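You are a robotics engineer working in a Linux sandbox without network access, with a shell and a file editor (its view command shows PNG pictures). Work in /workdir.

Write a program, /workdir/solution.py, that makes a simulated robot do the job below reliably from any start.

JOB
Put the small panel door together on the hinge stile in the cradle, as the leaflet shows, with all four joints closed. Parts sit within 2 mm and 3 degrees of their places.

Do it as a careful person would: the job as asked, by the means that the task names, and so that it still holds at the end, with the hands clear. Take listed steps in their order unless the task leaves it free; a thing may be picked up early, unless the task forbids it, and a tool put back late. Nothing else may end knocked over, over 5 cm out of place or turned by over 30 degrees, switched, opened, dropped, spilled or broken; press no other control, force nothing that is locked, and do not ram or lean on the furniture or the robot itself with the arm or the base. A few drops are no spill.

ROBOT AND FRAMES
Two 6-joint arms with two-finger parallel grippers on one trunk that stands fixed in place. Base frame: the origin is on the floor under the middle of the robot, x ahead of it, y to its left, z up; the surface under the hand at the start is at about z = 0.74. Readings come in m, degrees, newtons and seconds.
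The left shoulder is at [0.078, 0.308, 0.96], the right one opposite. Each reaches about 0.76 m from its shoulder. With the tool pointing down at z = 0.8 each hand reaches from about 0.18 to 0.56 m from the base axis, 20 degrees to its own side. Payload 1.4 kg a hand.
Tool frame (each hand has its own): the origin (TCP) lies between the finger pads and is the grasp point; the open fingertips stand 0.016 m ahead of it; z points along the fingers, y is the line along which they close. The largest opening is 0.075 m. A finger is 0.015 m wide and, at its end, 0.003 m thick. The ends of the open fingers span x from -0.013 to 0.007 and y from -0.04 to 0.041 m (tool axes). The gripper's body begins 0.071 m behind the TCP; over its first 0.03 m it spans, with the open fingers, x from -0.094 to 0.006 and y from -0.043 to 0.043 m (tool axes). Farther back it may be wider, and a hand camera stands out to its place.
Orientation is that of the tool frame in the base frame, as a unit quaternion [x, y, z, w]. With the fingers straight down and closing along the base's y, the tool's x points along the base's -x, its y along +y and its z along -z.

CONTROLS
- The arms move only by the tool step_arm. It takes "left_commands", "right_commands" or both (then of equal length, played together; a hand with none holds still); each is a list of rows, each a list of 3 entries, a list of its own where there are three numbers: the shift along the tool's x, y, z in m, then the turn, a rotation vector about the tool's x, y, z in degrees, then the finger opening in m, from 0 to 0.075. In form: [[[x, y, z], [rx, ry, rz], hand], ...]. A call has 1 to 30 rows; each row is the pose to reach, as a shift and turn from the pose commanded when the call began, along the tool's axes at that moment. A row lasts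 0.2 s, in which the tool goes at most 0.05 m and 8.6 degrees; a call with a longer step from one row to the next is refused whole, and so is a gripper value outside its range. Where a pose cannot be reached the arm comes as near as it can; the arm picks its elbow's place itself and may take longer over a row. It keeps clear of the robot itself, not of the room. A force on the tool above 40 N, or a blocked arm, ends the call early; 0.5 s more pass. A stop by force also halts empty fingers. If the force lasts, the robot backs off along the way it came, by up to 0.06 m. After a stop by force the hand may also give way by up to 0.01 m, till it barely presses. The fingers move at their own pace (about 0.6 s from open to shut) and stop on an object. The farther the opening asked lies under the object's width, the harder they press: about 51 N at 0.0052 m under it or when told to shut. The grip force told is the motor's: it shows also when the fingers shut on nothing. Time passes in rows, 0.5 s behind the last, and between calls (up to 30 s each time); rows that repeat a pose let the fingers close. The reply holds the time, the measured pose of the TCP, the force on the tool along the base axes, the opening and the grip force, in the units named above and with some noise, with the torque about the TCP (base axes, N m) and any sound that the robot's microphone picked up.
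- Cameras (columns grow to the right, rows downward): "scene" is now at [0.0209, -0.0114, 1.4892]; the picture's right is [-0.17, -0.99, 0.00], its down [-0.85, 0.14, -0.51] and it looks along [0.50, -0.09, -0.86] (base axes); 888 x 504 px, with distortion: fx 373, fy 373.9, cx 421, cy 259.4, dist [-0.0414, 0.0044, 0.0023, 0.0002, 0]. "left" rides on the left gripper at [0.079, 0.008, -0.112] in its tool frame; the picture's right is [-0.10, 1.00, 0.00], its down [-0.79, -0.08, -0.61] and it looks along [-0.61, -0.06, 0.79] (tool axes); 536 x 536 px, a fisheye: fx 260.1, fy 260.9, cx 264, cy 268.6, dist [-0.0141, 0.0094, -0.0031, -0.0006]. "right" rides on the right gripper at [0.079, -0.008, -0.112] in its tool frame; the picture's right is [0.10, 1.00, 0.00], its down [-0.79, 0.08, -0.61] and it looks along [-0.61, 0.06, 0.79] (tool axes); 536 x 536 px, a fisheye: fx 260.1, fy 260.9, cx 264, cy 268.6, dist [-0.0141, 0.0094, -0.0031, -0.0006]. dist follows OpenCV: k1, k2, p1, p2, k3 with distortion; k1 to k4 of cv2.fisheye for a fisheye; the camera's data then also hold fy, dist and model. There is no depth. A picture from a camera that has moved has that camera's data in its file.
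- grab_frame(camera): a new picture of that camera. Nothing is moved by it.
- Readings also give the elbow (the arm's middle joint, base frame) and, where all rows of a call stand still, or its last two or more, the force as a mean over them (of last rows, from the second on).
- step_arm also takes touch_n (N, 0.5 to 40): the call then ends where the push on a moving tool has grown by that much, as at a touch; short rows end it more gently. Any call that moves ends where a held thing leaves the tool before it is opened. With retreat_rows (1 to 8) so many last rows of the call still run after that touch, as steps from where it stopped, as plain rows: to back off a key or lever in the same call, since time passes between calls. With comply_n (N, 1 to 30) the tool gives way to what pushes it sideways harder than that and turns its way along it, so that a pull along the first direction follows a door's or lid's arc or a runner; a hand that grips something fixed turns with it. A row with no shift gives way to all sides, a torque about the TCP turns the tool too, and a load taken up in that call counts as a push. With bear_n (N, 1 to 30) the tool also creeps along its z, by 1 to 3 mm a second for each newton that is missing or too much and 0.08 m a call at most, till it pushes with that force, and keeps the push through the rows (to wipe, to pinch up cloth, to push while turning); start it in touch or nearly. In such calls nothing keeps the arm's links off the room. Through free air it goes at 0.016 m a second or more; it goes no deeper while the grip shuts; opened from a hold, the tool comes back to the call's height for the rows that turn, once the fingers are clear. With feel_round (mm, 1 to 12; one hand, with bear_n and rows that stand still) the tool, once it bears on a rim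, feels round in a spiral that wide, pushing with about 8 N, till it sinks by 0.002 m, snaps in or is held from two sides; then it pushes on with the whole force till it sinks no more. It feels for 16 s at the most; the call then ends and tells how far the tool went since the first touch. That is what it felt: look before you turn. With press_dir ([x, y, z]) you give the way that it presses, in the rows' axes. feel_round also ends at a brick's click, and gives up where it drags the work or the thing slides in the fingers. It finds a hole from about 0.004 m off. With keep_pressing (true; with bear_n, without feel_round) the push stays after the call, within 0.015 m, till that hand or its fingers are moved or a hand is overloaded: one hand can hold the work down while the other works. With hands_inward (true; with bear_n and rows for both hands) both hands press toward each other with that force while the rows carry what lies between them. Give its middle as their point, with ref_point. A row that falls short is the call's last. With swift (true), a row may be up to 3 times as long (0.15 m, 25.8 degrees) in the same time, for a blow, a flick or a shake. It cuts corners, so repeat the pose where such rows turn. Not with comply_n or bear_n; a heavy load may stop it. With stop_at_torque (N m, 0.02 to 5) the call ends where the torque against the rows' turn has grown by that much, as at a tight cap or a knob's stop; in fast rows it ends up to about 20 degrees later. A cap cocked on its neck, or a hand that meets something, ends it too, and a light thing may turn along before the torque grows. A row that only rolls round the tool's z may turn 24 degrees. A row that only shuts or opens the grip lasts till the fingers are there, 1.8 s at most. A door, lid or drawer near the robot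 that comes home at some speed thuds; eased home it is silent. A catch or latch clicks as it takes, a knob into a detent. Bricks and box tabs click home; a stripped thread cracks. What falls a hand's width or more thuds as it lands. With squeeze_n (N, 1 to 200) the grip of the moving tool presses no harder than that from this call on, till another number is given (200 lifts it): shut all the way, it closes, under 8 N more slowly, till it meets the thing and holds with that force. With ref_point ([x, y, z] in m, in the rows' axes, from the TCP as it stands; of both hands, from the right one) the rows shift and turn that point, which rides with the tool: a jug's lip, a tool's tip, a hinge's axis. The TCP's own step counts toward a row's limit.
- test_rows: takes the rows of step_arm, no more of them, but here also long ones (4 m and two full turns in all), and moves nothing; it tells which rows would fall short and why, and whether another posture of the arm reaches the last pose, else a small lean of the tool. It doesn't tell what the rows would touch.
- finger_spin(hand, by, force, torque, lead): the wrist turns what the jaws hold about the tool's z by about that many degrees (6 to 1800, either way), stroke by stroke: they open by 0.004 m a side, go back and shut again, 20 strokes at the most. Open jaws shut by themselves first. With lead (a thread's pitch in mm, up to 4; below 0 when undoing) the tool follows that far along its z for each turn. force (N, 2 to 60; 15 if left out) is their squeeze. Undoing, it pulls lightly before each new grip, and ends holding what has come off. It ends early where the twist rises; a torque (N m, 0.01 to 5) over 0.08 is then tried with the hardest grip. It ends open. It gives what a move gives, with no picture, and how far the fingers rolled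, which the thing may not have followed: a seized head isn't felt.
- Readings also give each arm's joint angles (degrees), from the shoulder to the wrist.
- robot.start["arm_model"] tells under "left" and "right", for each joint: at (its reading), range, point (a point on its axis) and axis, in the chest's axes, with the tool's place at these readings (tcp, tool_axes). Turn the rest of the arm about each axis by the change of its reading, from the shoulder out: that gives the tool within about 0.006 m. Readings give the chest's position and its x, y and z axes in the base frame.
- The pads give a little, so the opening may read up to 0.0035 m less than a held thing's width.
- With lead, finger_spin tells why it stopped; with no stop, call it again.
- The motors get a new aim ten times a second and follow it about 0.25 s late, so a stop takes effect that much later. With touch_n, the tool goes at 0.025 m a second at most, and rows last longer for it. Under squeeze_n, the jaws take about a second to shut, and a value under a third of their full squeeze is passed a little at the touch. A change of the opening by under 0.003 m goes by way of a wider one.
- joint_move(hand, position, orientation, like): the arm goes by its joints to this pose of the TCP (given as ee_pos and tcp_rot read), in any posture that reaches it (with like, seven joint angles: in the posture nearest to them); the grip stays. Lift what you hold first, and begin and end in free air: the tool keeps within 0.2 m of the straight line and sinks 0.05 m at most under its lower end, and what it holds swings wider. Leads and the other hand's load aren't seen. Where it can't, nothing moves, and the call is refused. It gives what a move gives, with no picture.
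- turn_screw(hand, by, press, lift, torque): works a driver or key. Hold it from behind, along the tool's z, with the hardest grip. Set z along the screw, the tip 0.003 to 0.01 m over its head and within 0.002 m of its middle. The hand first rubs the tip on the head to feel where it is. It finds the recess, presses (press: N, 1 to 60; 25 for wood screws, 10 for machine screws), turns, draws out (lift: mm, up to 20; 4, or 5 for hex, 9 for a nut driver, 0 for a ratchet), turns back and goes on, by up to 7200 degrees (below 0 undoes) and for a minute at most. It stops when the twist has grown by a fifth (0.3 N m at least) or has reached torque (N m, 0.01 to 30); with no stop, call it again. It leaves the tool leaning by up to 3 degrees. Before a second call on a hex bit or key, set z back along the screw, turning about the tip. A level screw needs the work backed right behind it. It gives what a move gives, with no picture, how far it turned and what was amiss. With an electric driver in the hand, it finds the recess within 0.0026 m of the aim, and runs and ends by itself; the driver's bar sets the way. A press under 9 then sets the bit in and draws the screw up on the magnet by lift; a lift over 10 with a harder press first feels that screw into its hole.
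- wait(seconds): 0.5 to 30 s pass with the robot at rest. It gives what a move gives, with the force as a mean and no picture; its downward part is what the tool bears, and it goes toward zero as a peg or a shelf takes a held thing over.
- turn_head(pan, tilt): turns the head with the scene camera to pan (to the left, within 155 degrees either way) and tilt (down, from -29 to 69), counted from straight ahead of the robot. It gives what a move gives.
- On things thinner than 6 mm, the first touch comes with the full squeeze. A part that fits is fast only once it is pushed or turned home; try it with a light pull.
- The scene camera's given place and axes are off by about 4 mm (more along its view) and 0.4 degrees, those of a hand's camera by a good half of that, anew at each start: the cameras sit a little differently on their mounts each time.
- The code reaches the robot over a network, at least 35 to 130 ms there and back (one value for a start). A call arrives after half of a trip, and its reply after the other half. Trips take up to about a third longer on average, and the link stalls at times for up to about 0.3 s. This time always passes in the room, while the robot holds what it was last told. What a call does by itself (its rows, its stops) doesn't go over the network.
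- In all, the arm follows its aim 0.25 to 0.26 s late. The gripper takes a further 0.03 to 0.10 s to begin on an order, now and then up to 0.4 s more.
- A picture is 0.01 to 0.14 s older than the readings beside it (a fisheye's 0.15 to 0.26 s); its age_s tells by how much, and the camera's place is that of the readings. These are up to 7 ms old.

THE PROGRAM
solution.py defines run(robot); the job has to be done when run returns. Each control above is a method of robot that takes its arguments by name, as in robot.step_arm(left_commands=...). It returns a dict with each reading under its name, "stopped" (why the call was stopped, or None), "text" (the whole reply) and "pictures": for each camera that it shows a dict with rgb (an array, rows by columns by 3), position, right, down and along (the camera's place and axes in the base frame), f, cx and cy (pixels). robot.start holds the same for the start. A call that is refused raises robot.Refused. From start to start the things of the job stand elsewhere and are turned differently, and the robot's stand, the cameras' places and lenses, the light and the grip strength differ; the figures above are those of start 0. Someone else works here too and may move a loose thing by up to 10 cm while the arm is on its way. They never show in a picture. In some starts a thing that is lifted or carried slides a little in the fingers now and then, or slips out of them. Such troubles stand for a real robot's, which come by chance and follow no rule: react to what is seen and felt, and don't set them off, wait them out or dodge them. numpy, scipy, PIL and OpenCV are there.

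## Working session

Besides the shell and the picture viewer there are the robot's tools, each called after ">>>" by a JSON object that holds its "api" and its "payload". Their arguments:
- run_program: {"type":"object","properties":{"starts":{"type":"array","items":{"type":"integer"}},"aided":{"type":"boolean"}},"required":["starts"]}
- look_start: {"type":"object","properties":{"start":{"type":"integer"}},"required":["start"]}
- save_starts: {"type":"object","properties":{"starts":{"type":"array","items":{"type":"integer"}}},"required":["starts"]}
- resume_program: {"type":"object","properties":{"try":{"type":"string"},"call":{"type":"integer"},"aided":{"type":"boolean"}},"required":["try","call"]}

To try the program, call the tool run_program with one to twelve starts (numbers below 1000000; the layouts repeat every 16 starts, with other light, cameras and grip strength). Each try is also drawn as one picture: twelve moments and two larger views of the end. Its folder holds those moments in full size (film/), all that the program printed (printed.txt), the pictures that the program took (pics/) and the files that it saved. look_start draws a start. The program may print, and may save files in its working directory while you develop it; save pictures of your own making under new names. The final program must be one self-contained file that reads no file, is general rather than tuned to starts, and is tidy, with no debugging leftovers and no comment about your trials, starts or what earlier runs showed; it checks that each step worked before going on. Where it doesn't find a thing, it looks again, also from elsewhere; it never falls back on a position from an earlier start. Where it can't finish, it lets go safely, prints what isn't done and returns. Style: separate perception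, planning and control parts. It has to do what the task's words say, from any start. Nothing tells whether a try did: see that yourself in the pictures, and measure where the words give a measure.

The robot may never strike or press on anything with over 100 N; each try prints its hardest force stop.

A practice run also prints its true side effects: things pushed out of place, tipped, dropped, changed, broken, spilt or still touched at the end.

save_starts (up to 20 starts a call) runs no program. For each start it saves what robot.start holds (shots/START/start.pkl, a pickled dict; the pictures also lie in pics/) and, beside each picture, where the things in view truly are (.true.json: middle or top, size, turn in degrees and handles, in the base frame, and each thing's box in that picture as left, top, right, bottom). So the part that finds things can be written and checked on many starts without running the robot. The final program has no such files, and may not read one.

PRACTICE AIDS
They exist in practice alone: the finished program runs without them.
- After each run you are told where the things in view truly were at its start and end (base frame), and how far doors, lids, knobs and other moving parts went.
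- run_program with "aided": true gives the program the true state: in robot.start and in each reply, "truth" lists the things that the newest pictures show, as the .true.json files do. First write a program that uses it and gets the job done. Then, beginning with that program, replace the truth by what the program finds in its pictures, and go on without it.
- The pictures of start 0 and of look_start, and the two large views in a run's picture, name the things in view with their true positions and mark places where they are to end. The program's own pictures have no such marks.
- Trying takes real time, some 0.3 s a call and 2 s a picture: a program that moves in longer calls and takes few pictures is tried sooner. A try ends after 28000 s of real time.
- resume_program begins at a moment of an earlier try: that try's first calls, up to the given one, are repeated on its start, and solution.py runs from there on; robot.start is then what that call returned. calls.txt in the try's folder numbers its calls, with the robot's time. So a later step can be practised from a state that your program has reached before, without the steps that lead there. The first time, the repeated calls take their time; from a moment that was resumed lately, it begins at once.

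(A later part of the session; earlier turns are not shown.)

```bash
cd /workdir/dev && cat > geo.py <<'E'
import numpy as np
import cv2
from scipy.spatial.transform import Rotation

UP = np.array([0.0, 0.0, 1.0])


def unit(v):
    v = np.asarray(v, float)
    return v / np.linalg.norm(v)


def pose(rot=None, pos=(0, 0, 0)):
    T = np.eye(4)
    if rot is not None:
        T[:3, :3] = rot
    T[:3, 3] = pos
    return T


def inv(T):
    return pose(T[:3, :3].T, -T[:3, :3].T @ T[:3, 3])


def rot(vec):
    return cv2.Rodrigues(np.asarray(vec, float))[0]


def rot_deg(axis, degrees):
    return rot(unit(axis) * np.radians(degrees))


def rotvec(R):
    return Rotation.from_matrix(R[:3, :3]).as_rotvec()


def apply(T, pts):
    return np.asarray(pts, float) @ T[:3, :3].T + T[:3, 3]


def shifted(T, d):
    return pose(T[:3, :3], T[:3, 3] + d)


def tool_pose(pos, z, y):
    z = unit(z)
    y = unit(np.asarray(y, float) - z * np.dot(y, z))
    return pose(np.column_stack([np.cross(y, z), y, z]), pos)


def blend(A, B, s):
    return pose(rot(s * rotvec(B[:3, :3] @ A[:3, :3].T)) @ A[:3, :3], A[:3, 3] + s * (B[:3, 3] - A[:3, 3]))

SIGN = {'left': 1.0, 'right': -1.0}
Q_LO = np.radians([-148, -88, 2, -88, 2, -118])
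Q_HI = np.radians([173, 118, 175, 88, 178, 118])
Q_REF = np.radians([0, 0, 90, 0, 90, 0])


def chain(side, q):
    s = SIGN[side]
    P = np.array([[.06, .3 * s, .96], [.08, .3 * s, .96], [.08, .3 * s, 1.224], [.325, .3 * s, 1.284], [.399, .3 * s, 1.284], [.4343, .3 * s, 1.284]])
    A = np.array([[0, 0, -s], [0, 1, 0], [0, 1, 0], [0, 1, 0], [0, 0, s], [-s, 0, 0]], float)
    T = np.eye(4)
    pts, axes = [], []
    for p, a, d in zip(P, A, q - Q_REF):
        pts.append(T[:3, :3] @ p + T[:3, 3])
        axes.append(T[:3, :3] @ a)
        R = rot(a * d)
        T = T @ pose(R, p - R @ p)
    T = T @ pose([[0, 0, 1], [0, 1, 0], [-1, 0, 0]], [.5653, .3 * s, 1.24])
    return T, np.array(pts), np.array(axes)


def ik(side, T):
    s = SIGN[side]
    x, y, z, p = T[:3, 0], T[:3, 1], T[:3, 2], T[:3, 3]
    w = p - .1663 * z - .044 * x - np.array([.06, .3 * s, .96])
    az = np.arctan2(w[1], w[0])
    f = np.array([np.cos(az), np.sin(az), 0])
    n = np.array([-np.sin(az), np.cos(az), 0])
    pitch = np.arctan2(-z[2], z @ f)
    swing = np.arcsin(np.clip(z @ n, -1, 1))
    top = f * np.sin(pitch) + UP * np.cos(pitch)
    roll = np.arctan2(np.cross(top, -x) @ z, top @ -x)
    r = w @ f - .02 - .074 * np.cos(pitch)
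    h = w[2] + .074 * np.sin(pitch)
    a, b, d = .264, np.hypot(.245, .06), np.hypot(r, h)
    if d >= a + b - 1e-6 or d < 0.05:
        return None
    q2 = np.arctan2(r, h) - np.arccos((a * a + d * d - b * b) / (2 * a * d))
    q3 = np.pi - np.arccos((a * a + b * b - d * d) / (2 * a * b)) + np.arctan2(.06, .245)
    q4 = pitch - q2 - (q3 - np.pi / 2)
    return np.array([-s * az, q2, q3, q4, np.pi / 2 + s * swing, -s * roll])


def margin(side, T):
    q = ik(side, T)
    if q is None:
        return -99.0
    m = np.minimum(q - Q_LO, Q_HI - q)
    m[2] = min(m[2], q[2] - np.radians(14))
    return float(np.degrees(m.min()))
E
cat > t.py <<'E'
from geo import *
import pickle
np.set_printoptions(precision=4,suppress=True,linewidth=150)
s=pickle.load(open(f'../shots/3/start.pkl','rb'))
for side in SIGN:
    q=np.radians(np.delete(s[side+'_joint angles'],2)); T=chain(side,q)[0]; print(T[:3,3],s[side+'_ee_pos'],np.degrees(ik(side,T)),np.degrees(q))
    q=np.radians([20,30,70,10,50,40]); print(np.degrees(ik(side,chain(side,q)[0])))
# feasibility of holding stile/panel: closing axis = door normal
for name,c,yaw in [('0',(0.5,-.11),-90),('1',(.55,.039),-90),('5',(.5,.09),-90),('12',(.6,-.06),-90),('8',(.629,-.007),-135),('x',(.6,.09),-90)]:
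    u=np.array([np.cos(np.radians(yaw)),np.sin(np.radians(yaw)),0]);n=np.cross(UP,u)
    for side in SIGN:
      for sg in (1,-1):
        out=[]
        for tilt in (-75,-60,-45,-30,-15,0,15,30,45,60,75):
            z=-UP*np.cos(np.radians(tilt))-u*np.sin(np.radians(tilt))
            out.append(min(margin(side,tool_pose([*c,h],z,sg*n)) for h in (.9,.99)))
        print(name,side,sg,np.round(out))
E
python3 t.py
```

```text
[0.2784 0.4442 0.9815] [0.279, 0.4446, 0.9815] [-28.4   5.9  98.1  76.   90.7 -28.4] [-28.4   5.9  98.1  76.   90.7 -28.4]
[20. 30. 70. 10. 50. 40.]
[ 0.2484 -0.4855  0.9823] [0.2478, -0.4855, 0.9822] [-38.5   5.1  98.7  75.8  90.2 -38.4] [-38.5   5.1  98.7  75.8  90.2 -38.4]
[20. 30. 70. 10. 50. 40.]
0 left 1 [ 32.  29. -99. -99. -99. -99. -99. -99. -99. -99. -99.]
0 left -1 [-36. -20. -12. -99. -99. -99. -99. -99. -99. -99. -99.]
0 right 1 [-99. -99. -99. -99. -99. -99.   1.  12.  20.  22.  13.]
0 right -1 [-99. -99. -99. -99. -99. -99. -99.   1.  14.  25.  14.]
1 left 1 [ 18.  21. -99. -99. -99. -99. -99. -99. -99. -99. -99.]
1 left -1 [ -7.   7.  10. -99. -99. -99. -99. -99. -99. -99. -99.]
1 right 1 [-99. -99. -99. -99. -99. -99. -99. -99.  -1.  -7. -25.]
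1 right -1 [-99. -99. -99. -99. -99. -99. -99. -99. -99. -99.  24.]
5 left 1 [ 15.  29.  16.  -0. -99. -99. -99. -99. -99. -99. -99.]
5 left -1 [ 10.  17.  17.  13.   0. -99. -99. -99. -99. -99. -99.]
5 right 1 [-99. -99. -99. -99. -99. -99. -99. -99. -10. -18. -34.]
5 right -1 [-99. -99. -99. -99. -99. -99. -99. -99. -99.  36.  30.]
12 left 1 [-99. -99. -99. -99. -99. -99. -99. -99. -99. -99. -99.]
12 left -1 [-25. -99. -99. -99. -99. -99. -99. -99. -99. -99. -99.]
12 right 1 [-99. -99. -99. -99. -99. -99. -99. -99. -99. -99.   2.]
12 right -1 [-99. -99. -99. -99. -99. -99. -99. -99. -99. -99. -99.]
8 left 1 [-99. -99. -99. -99. -99. -99. -99. -99. -99. -99. -99.]
8 left -1 [-99. -99. -99. -99. -99. -99. -99. -99. -99. -99. -99.]
8 right 1 [-99. -99. -99. -99. -99. -99. -99. -99. -45. -50. -55.]
8 right -1 [-99. -99. -99. -99. -99. -99. -99. -99. -99.  42.  59.]
x left 1 [-99. -99. -99. -99. -99. -99. -99. -99. -99. -99. -99.]
x left -1 [ 13. -99. -99. -99. -99. -99. -99. -99. -99. -99. -99.]
x right 1 [-99. -99. -99. -99. -99. -99. -99. -99. -99. -99. -29.]
x right -1 [-99. -99. -99. -99. -99. -99. -99. -99. -99. -99. -99.]
```

```bash
cd /workdir/dev && cat > probe.py <<'E'
import pickle, time
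LOG = []


class Rig:
    def __init__(self, robot):
        self.robot = robot
        self.last = robot.start
        self.cmd = {s: self.read(s) for s in SIGN}
        self.grip = {s: 0.075 for s in SIGN}
        LOG.append(('start', {}, robot.start))

    def read(self, s):
        return pose(Rotation.from_quat(self.last[s + '_tcp_rot']).as_matrix(), self.last[s + '_ee_pos'])

    def call(self, name, tag='', **kw):
        r = getattr(self.robot, name)(**kw)
        if 'left_ee_pos' in r:
            self.last = r
        LOG.append((name, dict(kw, tag=tag, cmd={s: self.cmd[s].copy() for s in SIGN}), r))
        return r

    def move(self, s, T, grip=None, step=0.03, turn=7.0, hold=1, tag='', **kw):
        A = self.cmd[s]
        if grip is not None:
            self.grip[s] = grip
        n = int(max(1, np.ceil(np.linalg.norm(T[:3, 3] - A[:3, 3]) / step), np.ceil(np.degrees(np.linalg.norm(rotvec(inv(A) @ T))) / turn)))
        path = [blend(A, T, (i + 1) / n) for i in range(n)] + [T] * hold
        while path:
            part, path = path[:30], path[30:]
            rows = []
            for P in part:
                D = inv(self.cmd[s]) @ P
                rows.append([D[:3, 3].tolist(), np.degrees(rotvec(D)).tolist(), self.grip[s]])
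            self.cmd[s] = part[-1]
            r = self.call('step_arm', tag=tag, **{s + '_commands': rows}, **kw)
            if r['stopped']:
                print('STOP', r['stopped'])
                break
        E = self.read(s)
        print(tag, s, 'err mm', np.round((E[:3, 3] - T[:3, 3]) * 1e3, 1), 'deg', np.round(np.degrees(rotvec(E @ inv(T))), 1), 'F', r[s + '_ft_force'], 'w', r[s + '_grip_width'], list(r.get('pictures', {})))
        return r

    def shot(self, cam, tag=''):
        return self.call('grab_frame', tag=tag, camera=cam)


def save():
    with open('log.pkl', 'wb') as f:
        pickle.dump(LOG, f)


def cam_to_tool(side, pos, along, down):
    s = SIGN[side]
    along = unit(along)
    down = unit(np.asarray(down, float) - along * np.dot(down, along))
    C = pose(np.column_stack([np.cross(down, along), down, along]), pos)
    a = unit([-0.61, -0.06 * s, 0.79]); r = unit([-0.10 * s, 1, 0]); r = unit(r - a * (r @ a))
    M = pose(np.column_stack([r, np.cross(a, r), a]), [0.079, 0.008 * s, -0.112])
    return C @ inv(M)
E
cat > e1.py <<'E'
def run(robot):
    R = Rig(robot)
    try:
        t0 = time.time()
        r = R.move('right', tool_pose([.36, -.11, .88], [0, 0, -1], [0, 1, 0]), tag='a')
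        print(r['text']); print(r.keys(), time.time() - t0)
        r = R.shot('right'); print(r['text'], r.keys(), time.time() - t0)
        for i, (p, z) in enumerate([([.46, -.11, .86], [0, 0, -1]), ([.49, -.11, .83], [0, 0, -1]), ([.49, -.22, .83], [0, 0, -1]), ([.47, -.02, .83], [0.1, 0, -1]), ([.45, -.11, .85], [-.3, 0, -1])]):
            R.move('right', tool_pose(p, z, [0, 1, 0]), tag='b%d' % i, hold=2)
            R.shot('right')
        R.move('right', tool_pose([.35, -.3, .95], [0, 0, -1], [0, 1, 0]))
        for i, (p, z, y) in enumerate([([.40, .40, .86], [0, 0, -1], [0, 1, 0]), ([.38, .40, .79], [0, 0, -1], [0, 1, 0]), ([.38, .40, .79], [0, 0, -1], [.88, .47, 0]), ([.38, .40, .79], [0, 0, -1], [-.88, .47, 0]), ([.38, .40, .79], [0, 0, -1], [-.88, -.47, 0]), ([.45, .22, .84], [0, 0, -1], [0, 1, 0])]):
            T = tool_pose(p, z, y)
            print(margin('left', T))
            if margin('left', T) > 0:
                R.move('left', T, tag='c%d' % i, hold=2)
                R.shot('left')
        R.shot('scene')
        print(R.call('wait', seconds=1)['text'])
    finally:
        save()
E
cat geo.py probe.py e1.py > ../solution.py
```

```text
(no output)
```

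>>> {"api": "run_program", "payload": {"starts": [0], "aided": true}}

```text
start 0: the program ran to its end; ended at 34 s after 27 calls; force stops 0; side effects: none; picture: runs/003_start0/film.png
truly, at the start (base frame, m): door rail middle [0.655, 0.076, 0.749], turned 155.0 degrees; door rail middle [0.364, 0.401, 0.749], turned 28.0 degrees; plywood panel middle [0.542, -0.384, 0.81], turned -14.0 degrees; plain stile middle [0.523, -0.462, 0.78], turned -14.0 degrees; hinge stile middle [0.5, -0.11, 0.774], turned -90.0 degrees; rail rest middle [0.471, 0.221, 0.755], turned -114.0 degrees; panel rest middle [0.533, -0.423, 0.755], turned -14.0 degrees
truly, at the end (base frame, m): door rail middle [0.655, 0.076, 0.749], turned 155.0 degrees; door rail middle [0.457, 0.395, 0.749], turned 37.0 degrees; plywood panel middle [0.542, -0.384, 0.81], turned -14.0 degrees; plain stile middle [0.523, -0.462, 0.78], turned -14.0 degrees; rail rest middle [0.471, 0.221, 0.755], turned -114.0 degrees; hinge stile middle [0.5, -0.11, 0.774], turned -90.0 degrees; panel rest middle [0.533, -0.423, 0.755], turned -14.0 degrees
, 1.0]]
head pan, tilt: [-9.6, 59.4]
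dict_keys(['stopped', 'text', 'time', 'left_ee_pos', 'left_tcp_rot', 'left_ft_force', 'left_moment', 'left_grip_width', 'left_grip_force', 'left_joint angles', 'left_elbow', 'right_ee_pos', 'right_tcp_rot', 'right_ft_force', 'right_moment', 'right_grip_width', 'right_grip_force', 'right_joint angles', 'right_elbow', "right joints allow a turn about the tool's z of", 'chest position', 'chest axes', 'head pan, tilt', 'truth', 'pictures']) 1.149343729019165
taken dict_keys(['stopped', 'text', 'taken', 'truth', 'pictures']) 2.464495897293091
b0 right err mm [-0.6  3.   2.7] deg [ 0.5 -0.5 -0.1] F [-1.1, 0.3, 0.0] w 0.0754 []
b1 right err mm [0.9 4.1 3.1] deg [ 0.5 -0.6 -0.1] F [-1.5, -1.5, -0.1] w 0.0754 []
b2 right err mm [-0.6  1.2 -5. ] deg [-0.2  1.  -0.3] F [1.2, 0.2, -0.2] w 0.0754 []
b3 right err mm [0.2 0.7 4.1] deg [ 0.7 -0.2  0.5] F [-0.8, -0.7, -0.1] w 0.0754 []
b4 right err mm [49.3 63.2 -3.4] deg [  4.9 -21.8  -0.7] F [-2.4, -0.9, -1.6] w 0.0754 []
 right err mm [ -5.9  46.5 -30.5] deg [  0.1 -11.3  -0.2] F [0.8, 1.5, -0.1] w 0.0754 []
31.24544904386445
c0 left err mm [-3.4  2.5  1.2] deg [ 0.2  0.2 -0.3] F [-2.1, -0.1, 0.2] w 0.0749 []
47.071451602999595
c1 left err mm [1.6 1.2 4.8] deg [ 0.3 -0.5  0. ] F [0.2, 0.3, 1.4] w 0.0749 []
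45.9255068825552
c2 left err mm [-3.   1.5 -3.2] deg [0.  0.9 0.8] F [1.7, 0.8, 0.0] w 0.0749 []
48.29409241847362
c3 left err mm [-1.6 -1.2 -3.8] deg [-0.3  0.6 -0.6] F [1.0, -0.1, -1.0] w 0.0749 []
24.777068515369404
c4 left err mm [-1.4 -2.3 -2.9] deg [-0.3  0.4 -0.8] F [1.2, 0.1, -1.0] w 0.0749 []
28.573331331138355
c5 left err mm [-0.6  1.3  1.7] deg [-0.2 -0.2  0.5] F [-1.1, 0.0, 0.0] w 0.0749 []
time: 34.1
left_ee_pos: [0.4495, 0.2212, 0.8417]
left_tcp_rot: [-0.004, 1.0, -0.002, 0.002]
left_ft_force: [-1.2, 0.3, 0.4]
left_mean force: [-1.14, 0.12, 0.13]
left_moment: [0.0, 0.01, 0.0]
left_grip_width: 0.0749
left_grip_force: 0.1
left_joint angles: [10.2, 42.4, 0.0, 78.1, 59.2, 89.8, 10.7]
left_elbow: [0.2568, 0.265, 1.153]
right_ee_pos: [0.3416, -0.2538, 0.9174]
right_tcp_rot: [0.002, 0.995, 0.0, 0.095]
right_ft_force: [0.6, 0.0, -0.8]
right_mean force: [0.73, 0.2, 0.19]
right_moment: [0.02, -0.01, -0.02]
right_grip_width: 0.0754
right_grip_force: 0.1
right_joint angles: [8.9, 4.0, 0.0, 113.8, 51.4, 91.7, 8.9]
right_elbow: [0.099, -0.2945, 1.2244]
chest position: [-0.0002, -0.0, 0.96]
chest axes: [[1.0, 0.0, 0.0], [0.0, 1.0, 0.0], [0.0, 0.0, 1.0]]
head pan, tilt: [-9.6, 59.4]
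```

```bash
cd /workdir; ls runs/003_start0 runs/003_start0/pics; head -c 2500 runs/003_start0/printed.txt; cat runs/003_start0/calls.txt | head -12; cat > dev/mont.py <<'E'
import sys,cv2,numpy as np
def mont(ims,cols,out,scale=1.0):
    h=max(i.shape[0] for i in ims);w=max(i.shape[1] for i in ims)
    ims=[np.pad(i,((0,h-i.shape[0]),(0,w-i.shape[1]),(0,0))) for i in ims]
    while len(ims)%cols: ims.append(np.zeros_like(ims[0]))
    m=np.vstack([np.hstack(ims[i:i+cols]) for i in range(0,len(ims),cols)])
    if scale!=1: m=cv2.resize(m,None,fx=scale,fy=scale,interpolation=cv2.INTER_AREA if scale<1 else cv2.INTER_CUBIC)
    cv2.imwrite(out,m)
if __name__=='__main__':
    mont([cv2.imread(f) for f in sys.argv[3:]],int(sys.argv[1]),'/tmp/a.png',float(sys.argv[2]))
E
python3 dev/mont.py 3 1 $(ls runs/003_start0/pics/*right.png | tail -6) $(ls runs/003_start0/pics/*left.png | tail -6)
```

```text
runs/003_start0:
calls.txt
film
film.png
log.pkl
pics
printed.txt
solution.py

runs/003_start0/pics:
000_left.json
000_left.png
000_right.json
000_right.png
000_scene.json
000_scene.png
002_right.json
002_right.png
004_right.json
004_right.png
007_right.json
007_right.png
009_right.json
009_right.png
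011_right.json
011_right.png
014_right.json
014_right.png
017_left.json
017_left.png
020_left.json
020_left.png
022_left.json
022_left.png
025_left.json
025_left.png
027_left.json
027_left.png
030_left.json
030_left.png
031_scene.json
031_scene.png
a right err mm [-1.  -1.   3.6] deg [ 0.3 -0.1  0.3] F [-1.6, -0.4, 0.3] w 0.0754 []
time: 1.8
left_ee_pos: [0.2932, 0.417, 0.9804]
left_tcp_rot: [-0.002, 1.0, 0.006, 0.0]
left_ft_force: [-0.6, 0.0, 0.6]
left_moment: [-0.04, -0.01, 0.05]
left_grip_width: 0.0749
left_grip_force: 0.0
left_joint angles: [-22.5, 6.0, 0.0, 98.2, 75.5, 90.7, -22.3]
left_elbow: [0.106, 0.3166, 1.2235]
right_ee_pos: [0.359, -0.111, 0.8836]
right_tcp_rot: [-0.003, 1.0, 0.003, 0.001]
right_ft_force: [-1.6, -0.4, 0.3]
right_moment: [0.04, 0.02, 0.05]
right_grip_width: 0.0754
right_grip_force: 0.1
right_joint angles: [28.8, 28.9, 0.0, 90.3, 60.5, 89.7, 28.5]
right_elbow: [0.1865, -0.2293, 1.1916]
right joints allow a turn about the tool's z of: [90.0, -150.0]
chest position: [-0.0002, -0.0, 0.96]
chest axes: [[1.0, 0.0, 0.0], [0.0, 1.0, 0.0], [0.0, 0.0, 1.0]]
head pan, tilt: [-9.6, 59.4]
dict_keys(['stopped', 'text', 'time', 'left_ee_pos', 'left_tcp_rot', 'left_ft_force', 'left_moment', 'left_grip_width', 'left_grip_force', 'left_joint angles', 'left_elbow', 'right_ee_pos', 'right_tcp_rot', 'right_ft_force', 'right_moment', 'right_grip_width', 'right_grip_force', 'right_joint angles', 'right_elbow', "right joints allow a turn about the tool's z of", 'chest position', 'chest axes', 'head pan, tilt', 'truth', 'pictures']) 1.149343729019165
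taken dict_keys(['stopped', 'text', 'taken', 'truth', 'pictures']) 2.464495897293091
b0 right err mm [-0.6  3.   2.7] deg [ 0.5 -0.5 -0.1] F [-1.1, 0.3, 0.0] w 0.0754 []
b1 right err mm [0.9 4.1 3.1] deg [ 0.5 -0.6 -0.1] F [-1.5, -1.5, -0.1] w 0.0754 []
b2 right err mm [-0.6  1.2 -5. ] deg [-0.2  1.  -0.3] F [1.2, 0.2, -0.2] w 0.0754 []
b3 right err mm [0.2 0.7 4.1] deg [ 0.7 -0.2  0.5] F [-0.8, -0.7, -0.1] w 0.0754 []
b4 right err mm [49.3 63.2 -3.4] deg [  4.9 -21.8  -0.7] F [-2.4, -0.9, -1.6] w 0.0754 []
 right err mm [ -5.9  46.5 -30.5] deg [  0.1 -11.3  -0.2] F [0.8, 1.5, -0.1] w 0.0754 []
31.24544904386445
c0 left err mm [-3.4  2.5  1.2] deg [ 0.2  0.2 -0.3] F [-2.1, -0.1, 0.2] w 0.0749 []
47.071451602999595
c1 left err mm [1.6 1.2 4.8] deg [ 0.3 -0.5  0. ] F [0.2, 0.3, 1.4] w 0.0749 []
45.9255068825552
c2 left err mm [-3.   1.5 -3.2] deg [0.  0.9 0.8] F [1.7, 0.8, 0.0] w 0.0749 []
48.29409241847362
c3 left err mm [-1.6 -1.2 -3.8] deg [-0.3  0.6 -0.6] F [1.0, -0.1, -1.0] w 0.0749 []
24.777068515369404
c4 left err mm [-1.4 -2.3 -2.9] deg [-0.3  0.4 -0.8] F [1.2, 0.1, -1.0] w 0.0749 []
28.573331331138355
c5 left err mm [-0.6  1.3  1.7] deg [-0.2 -1 1.8 s step_arm
2 1.9 s grab_frame
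3 3.7 s step_arm
4 3.8 s grab_frame
5 5.2 s step_arm
6 5.2 s grab_frame
7 7.1 s step_arm
8 7.1 s grab_frame
9 9.6 s step_arm
10 9.6 s grab_frame
11 10.8 s step_arm
12 10.9 s grab_frame
```

View /tmp/a.png

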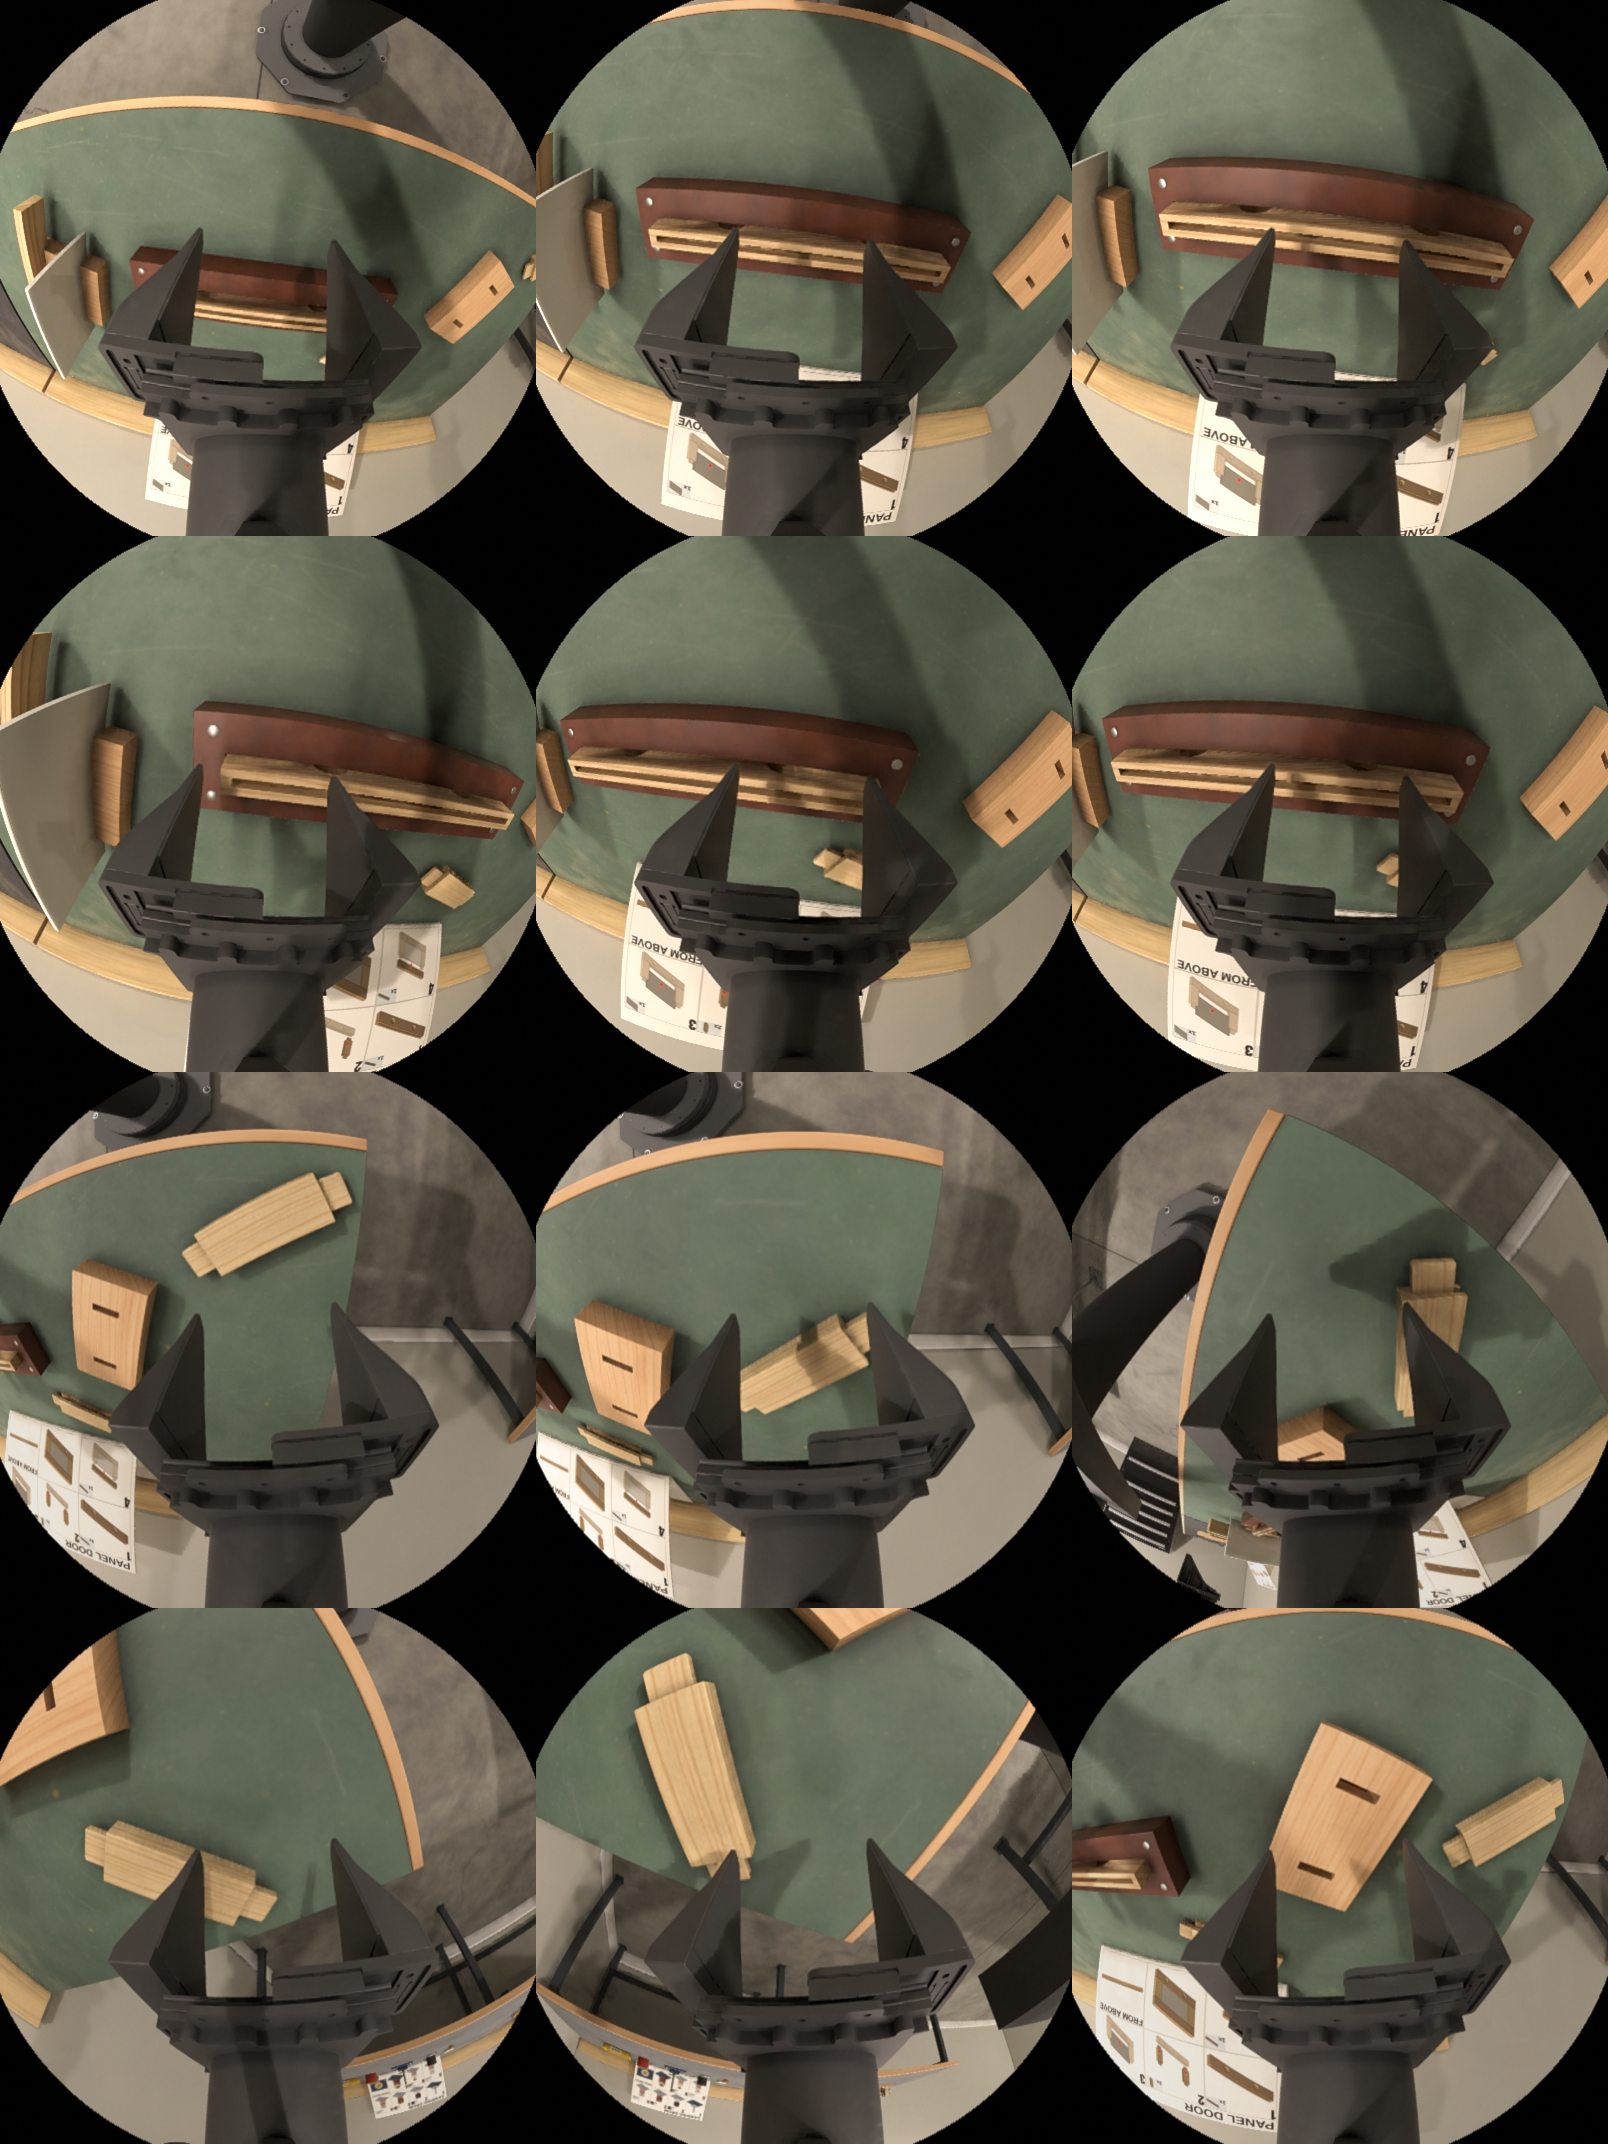

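```bash
cd /workdir; python3 - <<'E'
import cv2,sys
sys.path.insert(0,'dev')
from mont import mont
def c(f,x,y,w,h,s): return cv2.resize(cv2.imread('runs/003_start0/pics/'+f)[y:y+h,x:x+w],None,fx=s,fy=s,interpolation=cv2.INTER_CUBIC)
mont([c('009_right.png',185,190,160,110,5),c('011_right.png',200,180,190,110,4.2),c('027_left.png',80,35,160,110,5),c('022_left.png',290,175,160,110,5),c('030_left.png',225,135,160,110,5),c('025_left.png',70,205,220,130,3.6)],2,'/tmp/a.png')
E
```

```text
(no output)
```

View /tmp/a.png

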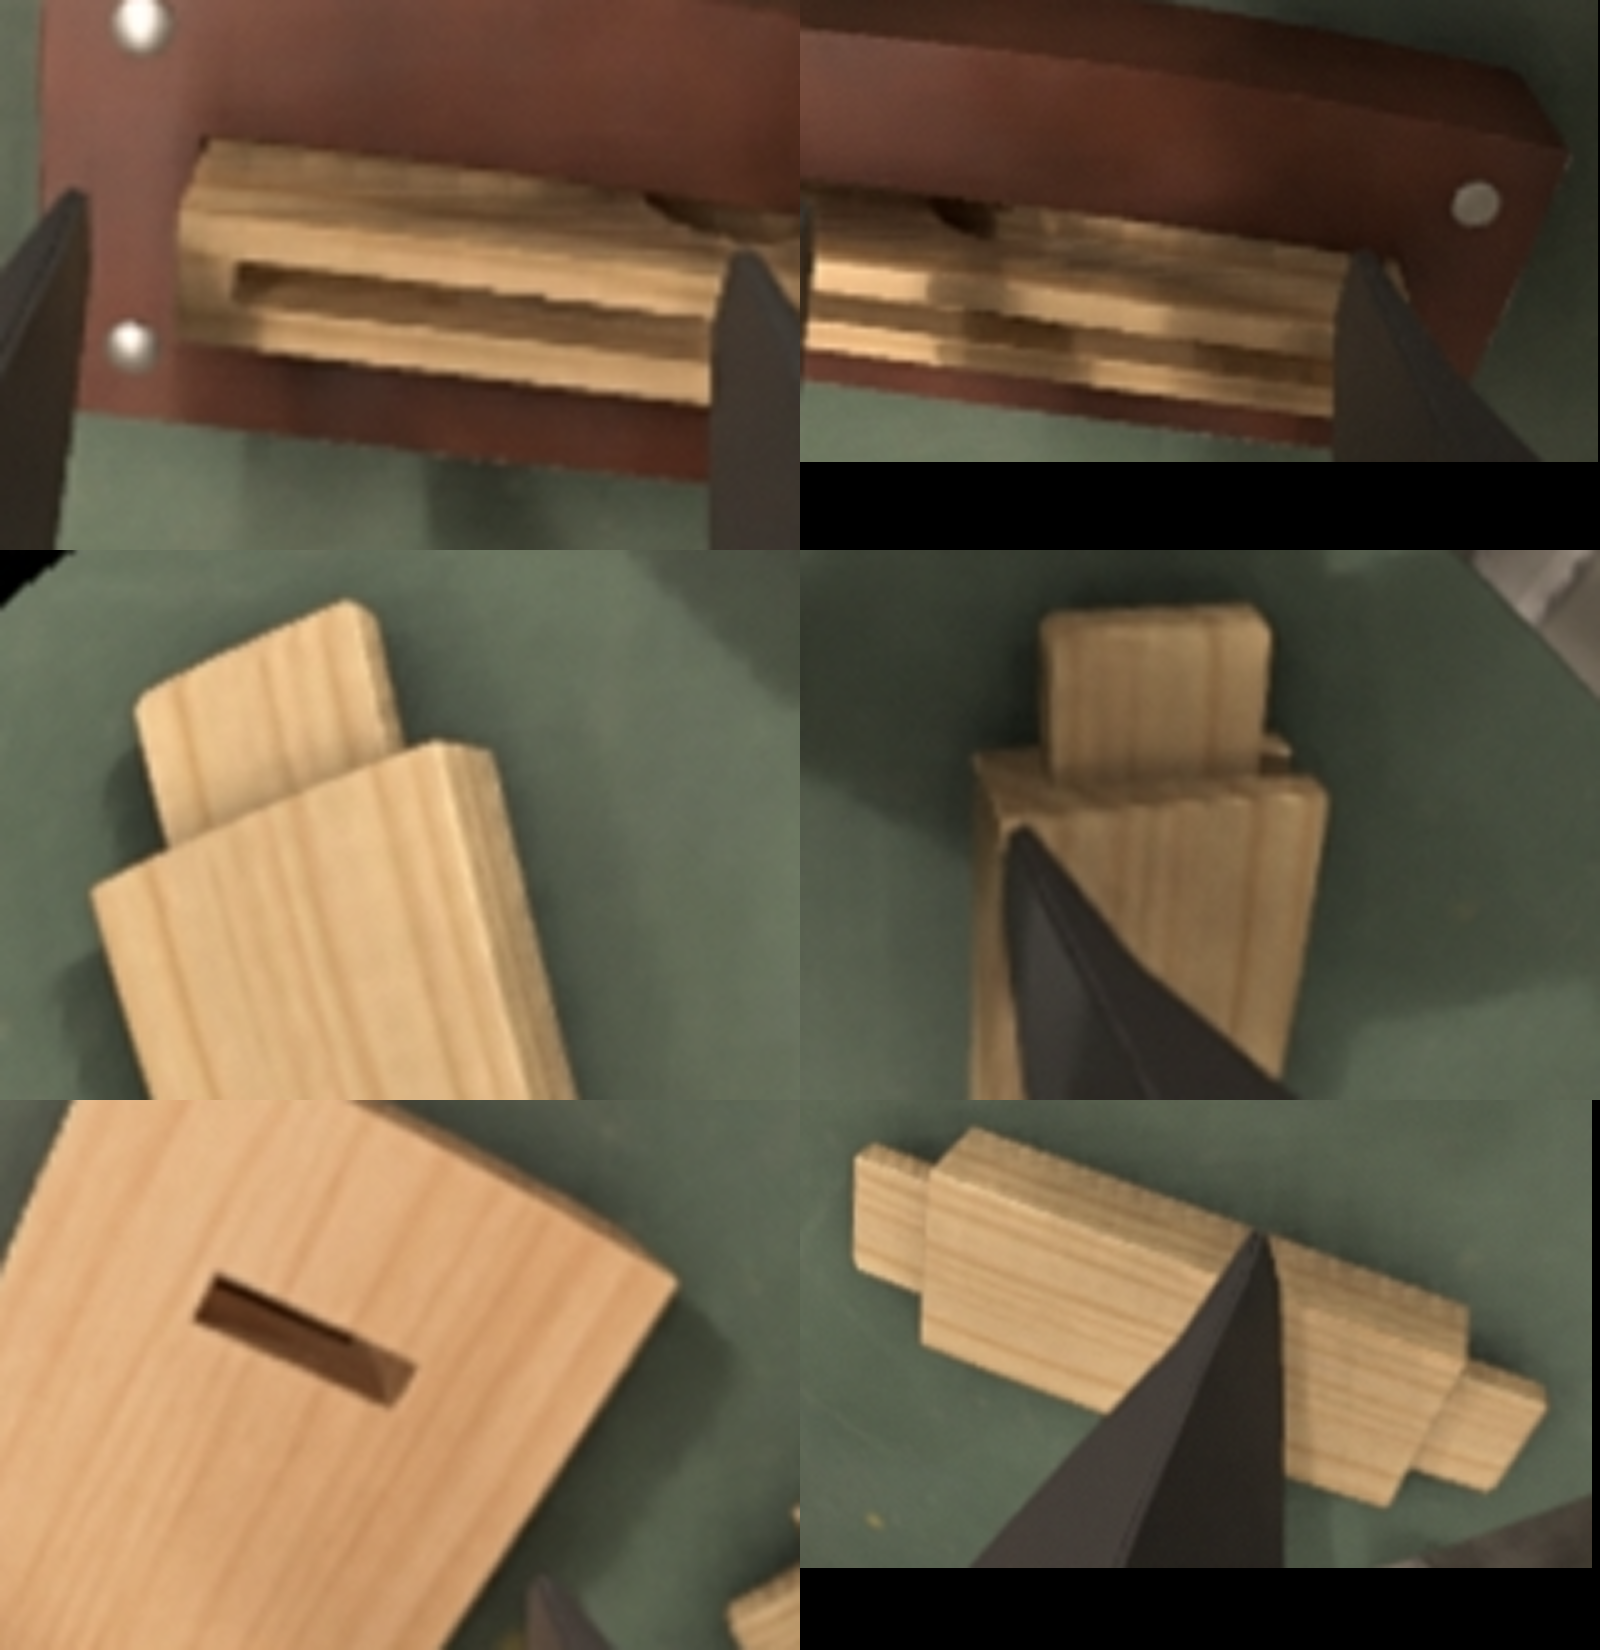

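```bash
cd /workdir/dev && cat > e2.py <<'E'
def jmove(R, s, T, grip=None, tag='', hold=2):
    q0, q1 = ik(s, R.cmd[s]), ik(s, T)
    if margin(s, T) < 1:
        print('unreach', tag, margin(s, T)); return None
    if grip is not None: R.grip[s] = grip
    n = int(np.ceil(np.degrees(np.abs(q1 - q0).sum()) / 7)) + 1
    path = [chain(s, q0 + (q1 - q0) * (i + 1) / n)[0] for i in range(n)]
    keep = []; prev = R.cmd[s]
    for i, P in enumerate(path):
        nx = path[i + 1] if i + 1 < len(path) else None
        if nx is None or np.linalg.norm(nx[:3, 3] - prev[:3, 3]) > .045 or np.degrees(np.linalg.norm(rotvec(inv(prev) @ nx))) > 8.4:
            keep.append(P); prev = P
    path = keep + [T] * hold
    while path:
        part, path = path[:30], path[30:]
        rows = []
        for P in part:
            D = inv(R.cmd[s]) @ P
            rows.append([D[:3, 3].tolist(), np.degrees(rotvec(D)).tolist(), R.grip[s]])
        R.cmd[s] = part[-1]
        r = R.call('step_arm', tag=tag, **{s + '_commands': rows})
        if r['stopped']: print('STOP', r['stopped'])
    E = R.read(s)
    print(tag, s, 'err mm', np.round((E[:3, 3] - T[:3, 3]) * 1e3, 1), 'dq', np.round(np.degrees(ik(s, E) - q1), 2), 'F', r[s + '_ft_force'], r[s + '_grip_width'])
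    return r

def run(robot):
    R = Rig(robot)
    try:
        # left camera looks at the right gripper
        jmove(R, 'right', tool_pose([.36, -.06, .92], [0, 0, -1], [0, 1, 0]), tag='r')
        for pos in ([.36, .20, .97], [.36, .2, 1.0]):
            T = cam_to_tool('left', pos, [0, -1, 0], [0, 0, 1])
            print(margin('left', T), T[:3, 3])
        jmove(R, 'left', cam_to_tool('left', [.33, .18, .97], [0.1, -1, -.1], [0, 0, 1]), tag='l')
        R.shot('left'); R.shot('right'); R.shot('scene')
        jmove(R, 'right', tool_pose([.36, -.06, .92], [0, 0, -1], [-1, 0, 0]), tag='r'); R.shot('left'); R.shot('scene')
        jmove(R, 'right', tool_pose([.36, -.06, .92], [0, 0, -1], [-1, 0, 0]), grip=0.019, hold=5, tag='r'); R.shot('left'); R.shot('right')
        jmove(R, 'right', tool_pose([.36, -.06, .92], [0, 0, -1], [-1, 0, 0]), grip=0.0, hold=5, tag='r'); R.shot('left'); R.shot('right')
        jmove(R, 'right', tool_pose([.36, -.06, .92], [0, 0, -1], [0, 1, 0]), grip=0.045, hold=5, tag='r'); R.shot('left'); R.shot('right')
        jmove(R, 'right', tool_pose([.36, -.10, .92], [0, 0, -1], [1, .2, 0]), grip=0.075, hold=5, tag='r'); R.shot('left'); R.shot('scene')
        jmove(R, 'left', tool_pose([.3, .35, .95], [0, 0, -1], [0, 1, 0]), tag='l')
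        # cradle from many postures
        for i, (p, z, y) in enumerate([([.42, -.11, .88], [.5, 0, -1], [0, 1, 0]), ([.46, -.22, .90], [1, 0, -1], [0, 1, 0]), ([.46, -.22, .90], [1, 0, -.3], [0, 1, 0]), ([.46, 0, .90], [1, 0, -.7], [0, 1, 0]),
              ([.5, -.18, .97], [0, 1, -1], [-1, 0, 0]), ([.5, -.1, .90], [0, 1, -1], [-1, 0, 0]), ([.5, -.1, .97], [0, 1, -.5], [-1, 0, 0]), ([.46, -.2, .88], [0, .3, -1], [-1, 0, 0]), ([.40, -.25, .97], [0, 0, -1], [0, 1, 0]),
              ([.47, -.42, .92], [.4, 0, -1], [0, 1, 0]), ([.5, -.34, .92], [.4, -.4, -1], [0, 1, 0]), ([.5, -.5, .92], [.5, 0, -1], [0, 1, 0]), ([.38, -.2, .95], [0, 0, -1], [0, 1, 0])]):
            if jmove(R, 'right', tool_pose(p, z, y), tag='p%d' % i): R.shot('right')
        # small steps
        T = tool_pose([.38, -.15, .85], [.5, 0, -1], [0, 1, 0])
        jmove(R, 'right', T, grip=0.0)
        for ax in range(3):
            for k in [1, 2, 3, 4, 6, 8, 10, 8, 6, 4, 2, 0, -2, -4, -6, 0]:
                d = np.zeros(3); d[ax] = k * 1e-3
                jmove(R, 'right', shifted(T, d), tag='s%d %d' % (ax, k), hold=1)
        for z in [.78, .77, .76, .755, .75, .745, .74, .735, .73, .72, .71, .70, .72, .74, .76, .80]:
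            T[2, 3] = z
            jmove(R, 'right', T.copy(), tag='z %.3f' % z)
            if z in (.76, .73, .70): R.shot('right', tag='press')
    finally:
        save()
E
cat geo.py probe.py e2.py > ../solution.py
```

```text
(no output)
```

>>> {"api": "run_program", "payload": {"starts": [0]}}

```text
start 0: the program ran to its end; ended at 127 s after 116 calls; force stops 1, the hardest at 40 N; side effects: none; picture: runs/004_start0/film.png
truly, at the start (base frame, m): door rail middle [0.655, 0.076, 0.749], turned 155.0 degrees; door rail middle [0.364, 0.401, 0.749], turned 28.0 degrees; plywood panel middle [0.542, -0.384, 0.81], turned -14.0 degrees; plain stile middle [0.523, -0.462, 0.78], turned -14.0 degrees; hinge stile middle [0.5, -0.11, 0.774], turned -90.0 degrees; rail rest middle [0.471, 0.221, 0.755], turned -114.0 degrees; panel rest middle [0.533, -0.423, 0.755], turned -14.0 degrees
truly, at the end (base frame, m): door rail middle [0.655, 0.076, 0.749], turned 155.0 degrees; door rail middle [0.364, 0.401, 0.749], turned 28.0 degrees; plywood panel middle [0.542, -0.384, 0.81], turned -14.0 degrees; plain stile middle [0.523, -0.462, 0.78], turned -14.0 degrees; hinge stile middle [0.5, -0.11, 0.774], turned -90.0 degrees; rail rest middle [0.471, 0.221, 0.755], turned -114.0 degrees; panel rest middle [0.533, -0.423, 0.755], turned -14.0 degrees
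-1.8  0.4] dq [ 0.09 -0.37  0.25  0.66  0.6   1.31] F [0.3, -0.3, 0.0] 0.0
s2 2 right err mm [-2.3 -1.7  2.4] dq [ 0.05 -0.66  0.13  0.88  0.53  1.16] F [0.7, -0.7, 0.3] 0.0
s2 0 right err mm [-2.4 -1.7  3.1] dq [ 0.09 -0.83  0.18  0.89  0.59  1.17] F [0.2, 0.7, 0.4] 0.0
s2 -2 right err mm [-1.6 -1.3  4.2] dq [ 0.12 -1.04  0.27  0.66  0.68  1.26] F [-0.1, 0.0, 0.0] 0.0
s2 -4 right err mm [-1.4 -1.3  5.1] dq [ 0.1  -1.12  0.13  0.87  0.68  1.24] F [-0.2, -0.5, 0.9] 0.0
s2 -6 right err mm [-1.5 -1.2  4.2] dq [ 0.13 -1.02  0.25  0.66  0.69  1.26] F [0.3, 0.4, 1.2] 0.0
s2 0 right err mm [-4.3 -2.3 -2. ] dq [ 0.17 -0.3   0.76  0.24  0.66  1.29] F [-0.4, -1.4, -0.5] 0.0
z 0.780 right err mm [ 1.6 -0.2  5.3] dq [-0.   -1.    0.06  0.42  0.63  1.34] F [0.2, 0.8, 0.2] 0.0
z 0.770 right err mm [-0.9 -1.1  3.3] dq [ 0.09 -0.89  0.43  0.36  0.69  1.34] F [0.2, -0.2, 0.7] 0.0
z 0.760 right err mm [ 0.  -0.7  3.8] dq [ 0.08 -0.84  0.18  0.55  0.69  1.33] F [0.7, 0.7, 0.7] 0.0
z 0.755 right err mm [-0.2  0.1  7.9] dq [ 0.22 -1.6  -0.03  1.55  0.71  1.35] F [-1.7, -0.8, 6.4] 0.0
z 0.750 right err mm [-0.3  0.  12.3] dq [ 0.21 -2.49 -0.08  2.49  0.74  1.46] F [-3.5, -1.3, 11.0] 0.0
z 0.745 right err mm [-0.4 -0.1 16.8] dq [ 0.2  -3.4  -0.16  3.49  0.7   1.34] F [-4.9, -2.8, 15.7] 0.0
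z 0.740 right err mm [-0.3 -0.5 21.2] dq [ 0.27 -4.29 -0.19  4.4   0.99  1.35] F [-7.1, -1.5, 20.1] 0.0
z 0.735 right err mm [-0.3 -0.8 25.8] dq [ 0.42 -5.21 -0.28  5.47  1.38  1.3 ] F [-9.0, -2.2, 24.5] 0.0
z 0.730 right err mm [-0.4 -0.7 30.3] dq [ 0.58 -6.12 -0.31  6.44  1.67  1.28] F [-10.1, -2.9, 29.0] 0.0
STOP stopped in row 3 (right hand): the force on the tool passed its limit at 40 N (the readings are from after the stop); the commanded pose is now the measured one
z 0.720 right err mm [-2.2 -4.8 42.6] dq [ 0.79 -8.58 -0.8  10.5   2.9   0.56] F [-0.4, -0.1, 2.9] 0.0
z 0.710 right err mm [-1.8 -5.1 51.7] dq [  0.68 -10.59  -0.56  12.09   2.81   0.45] F [-5.2, -1.4, 15.9] 0.0
z 0.700 right err mm [-2.  -5.2 60.5] dq [  0.68 -12.58  -0.28  13.79   2.81   0.45] F [-8.4, -1.2, 24.2] 0.0
z 0.720 right err mm [-2.  -4.9 42.5] dq [ 0.81 -8.62 -0.61 10.15  3.    0.53] F [-3.0, -0.7, 8.6] 0.0
z 0.740 right err mm [-4.  -4.5 30. ] dq [ 0.74 -6.   -0.79  8.08  2.42  0.63] F [0.7, 0.7, 0.3] 0.0
z 0.760 right err mm [-5.3 -4.4 30.7] dq [ 0.86 -5.9  -1.15  8.38  2.49  0.86] F [-0.7, -1.1, 0.8] 0.0
z 0.800 right err mm [-4.6 -0.7 32.1] dq [ 1.3  -4.82 -2.84  8.91  2.53  1.4 ] F [0.3, -0.2, -0.4] 0.0
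```

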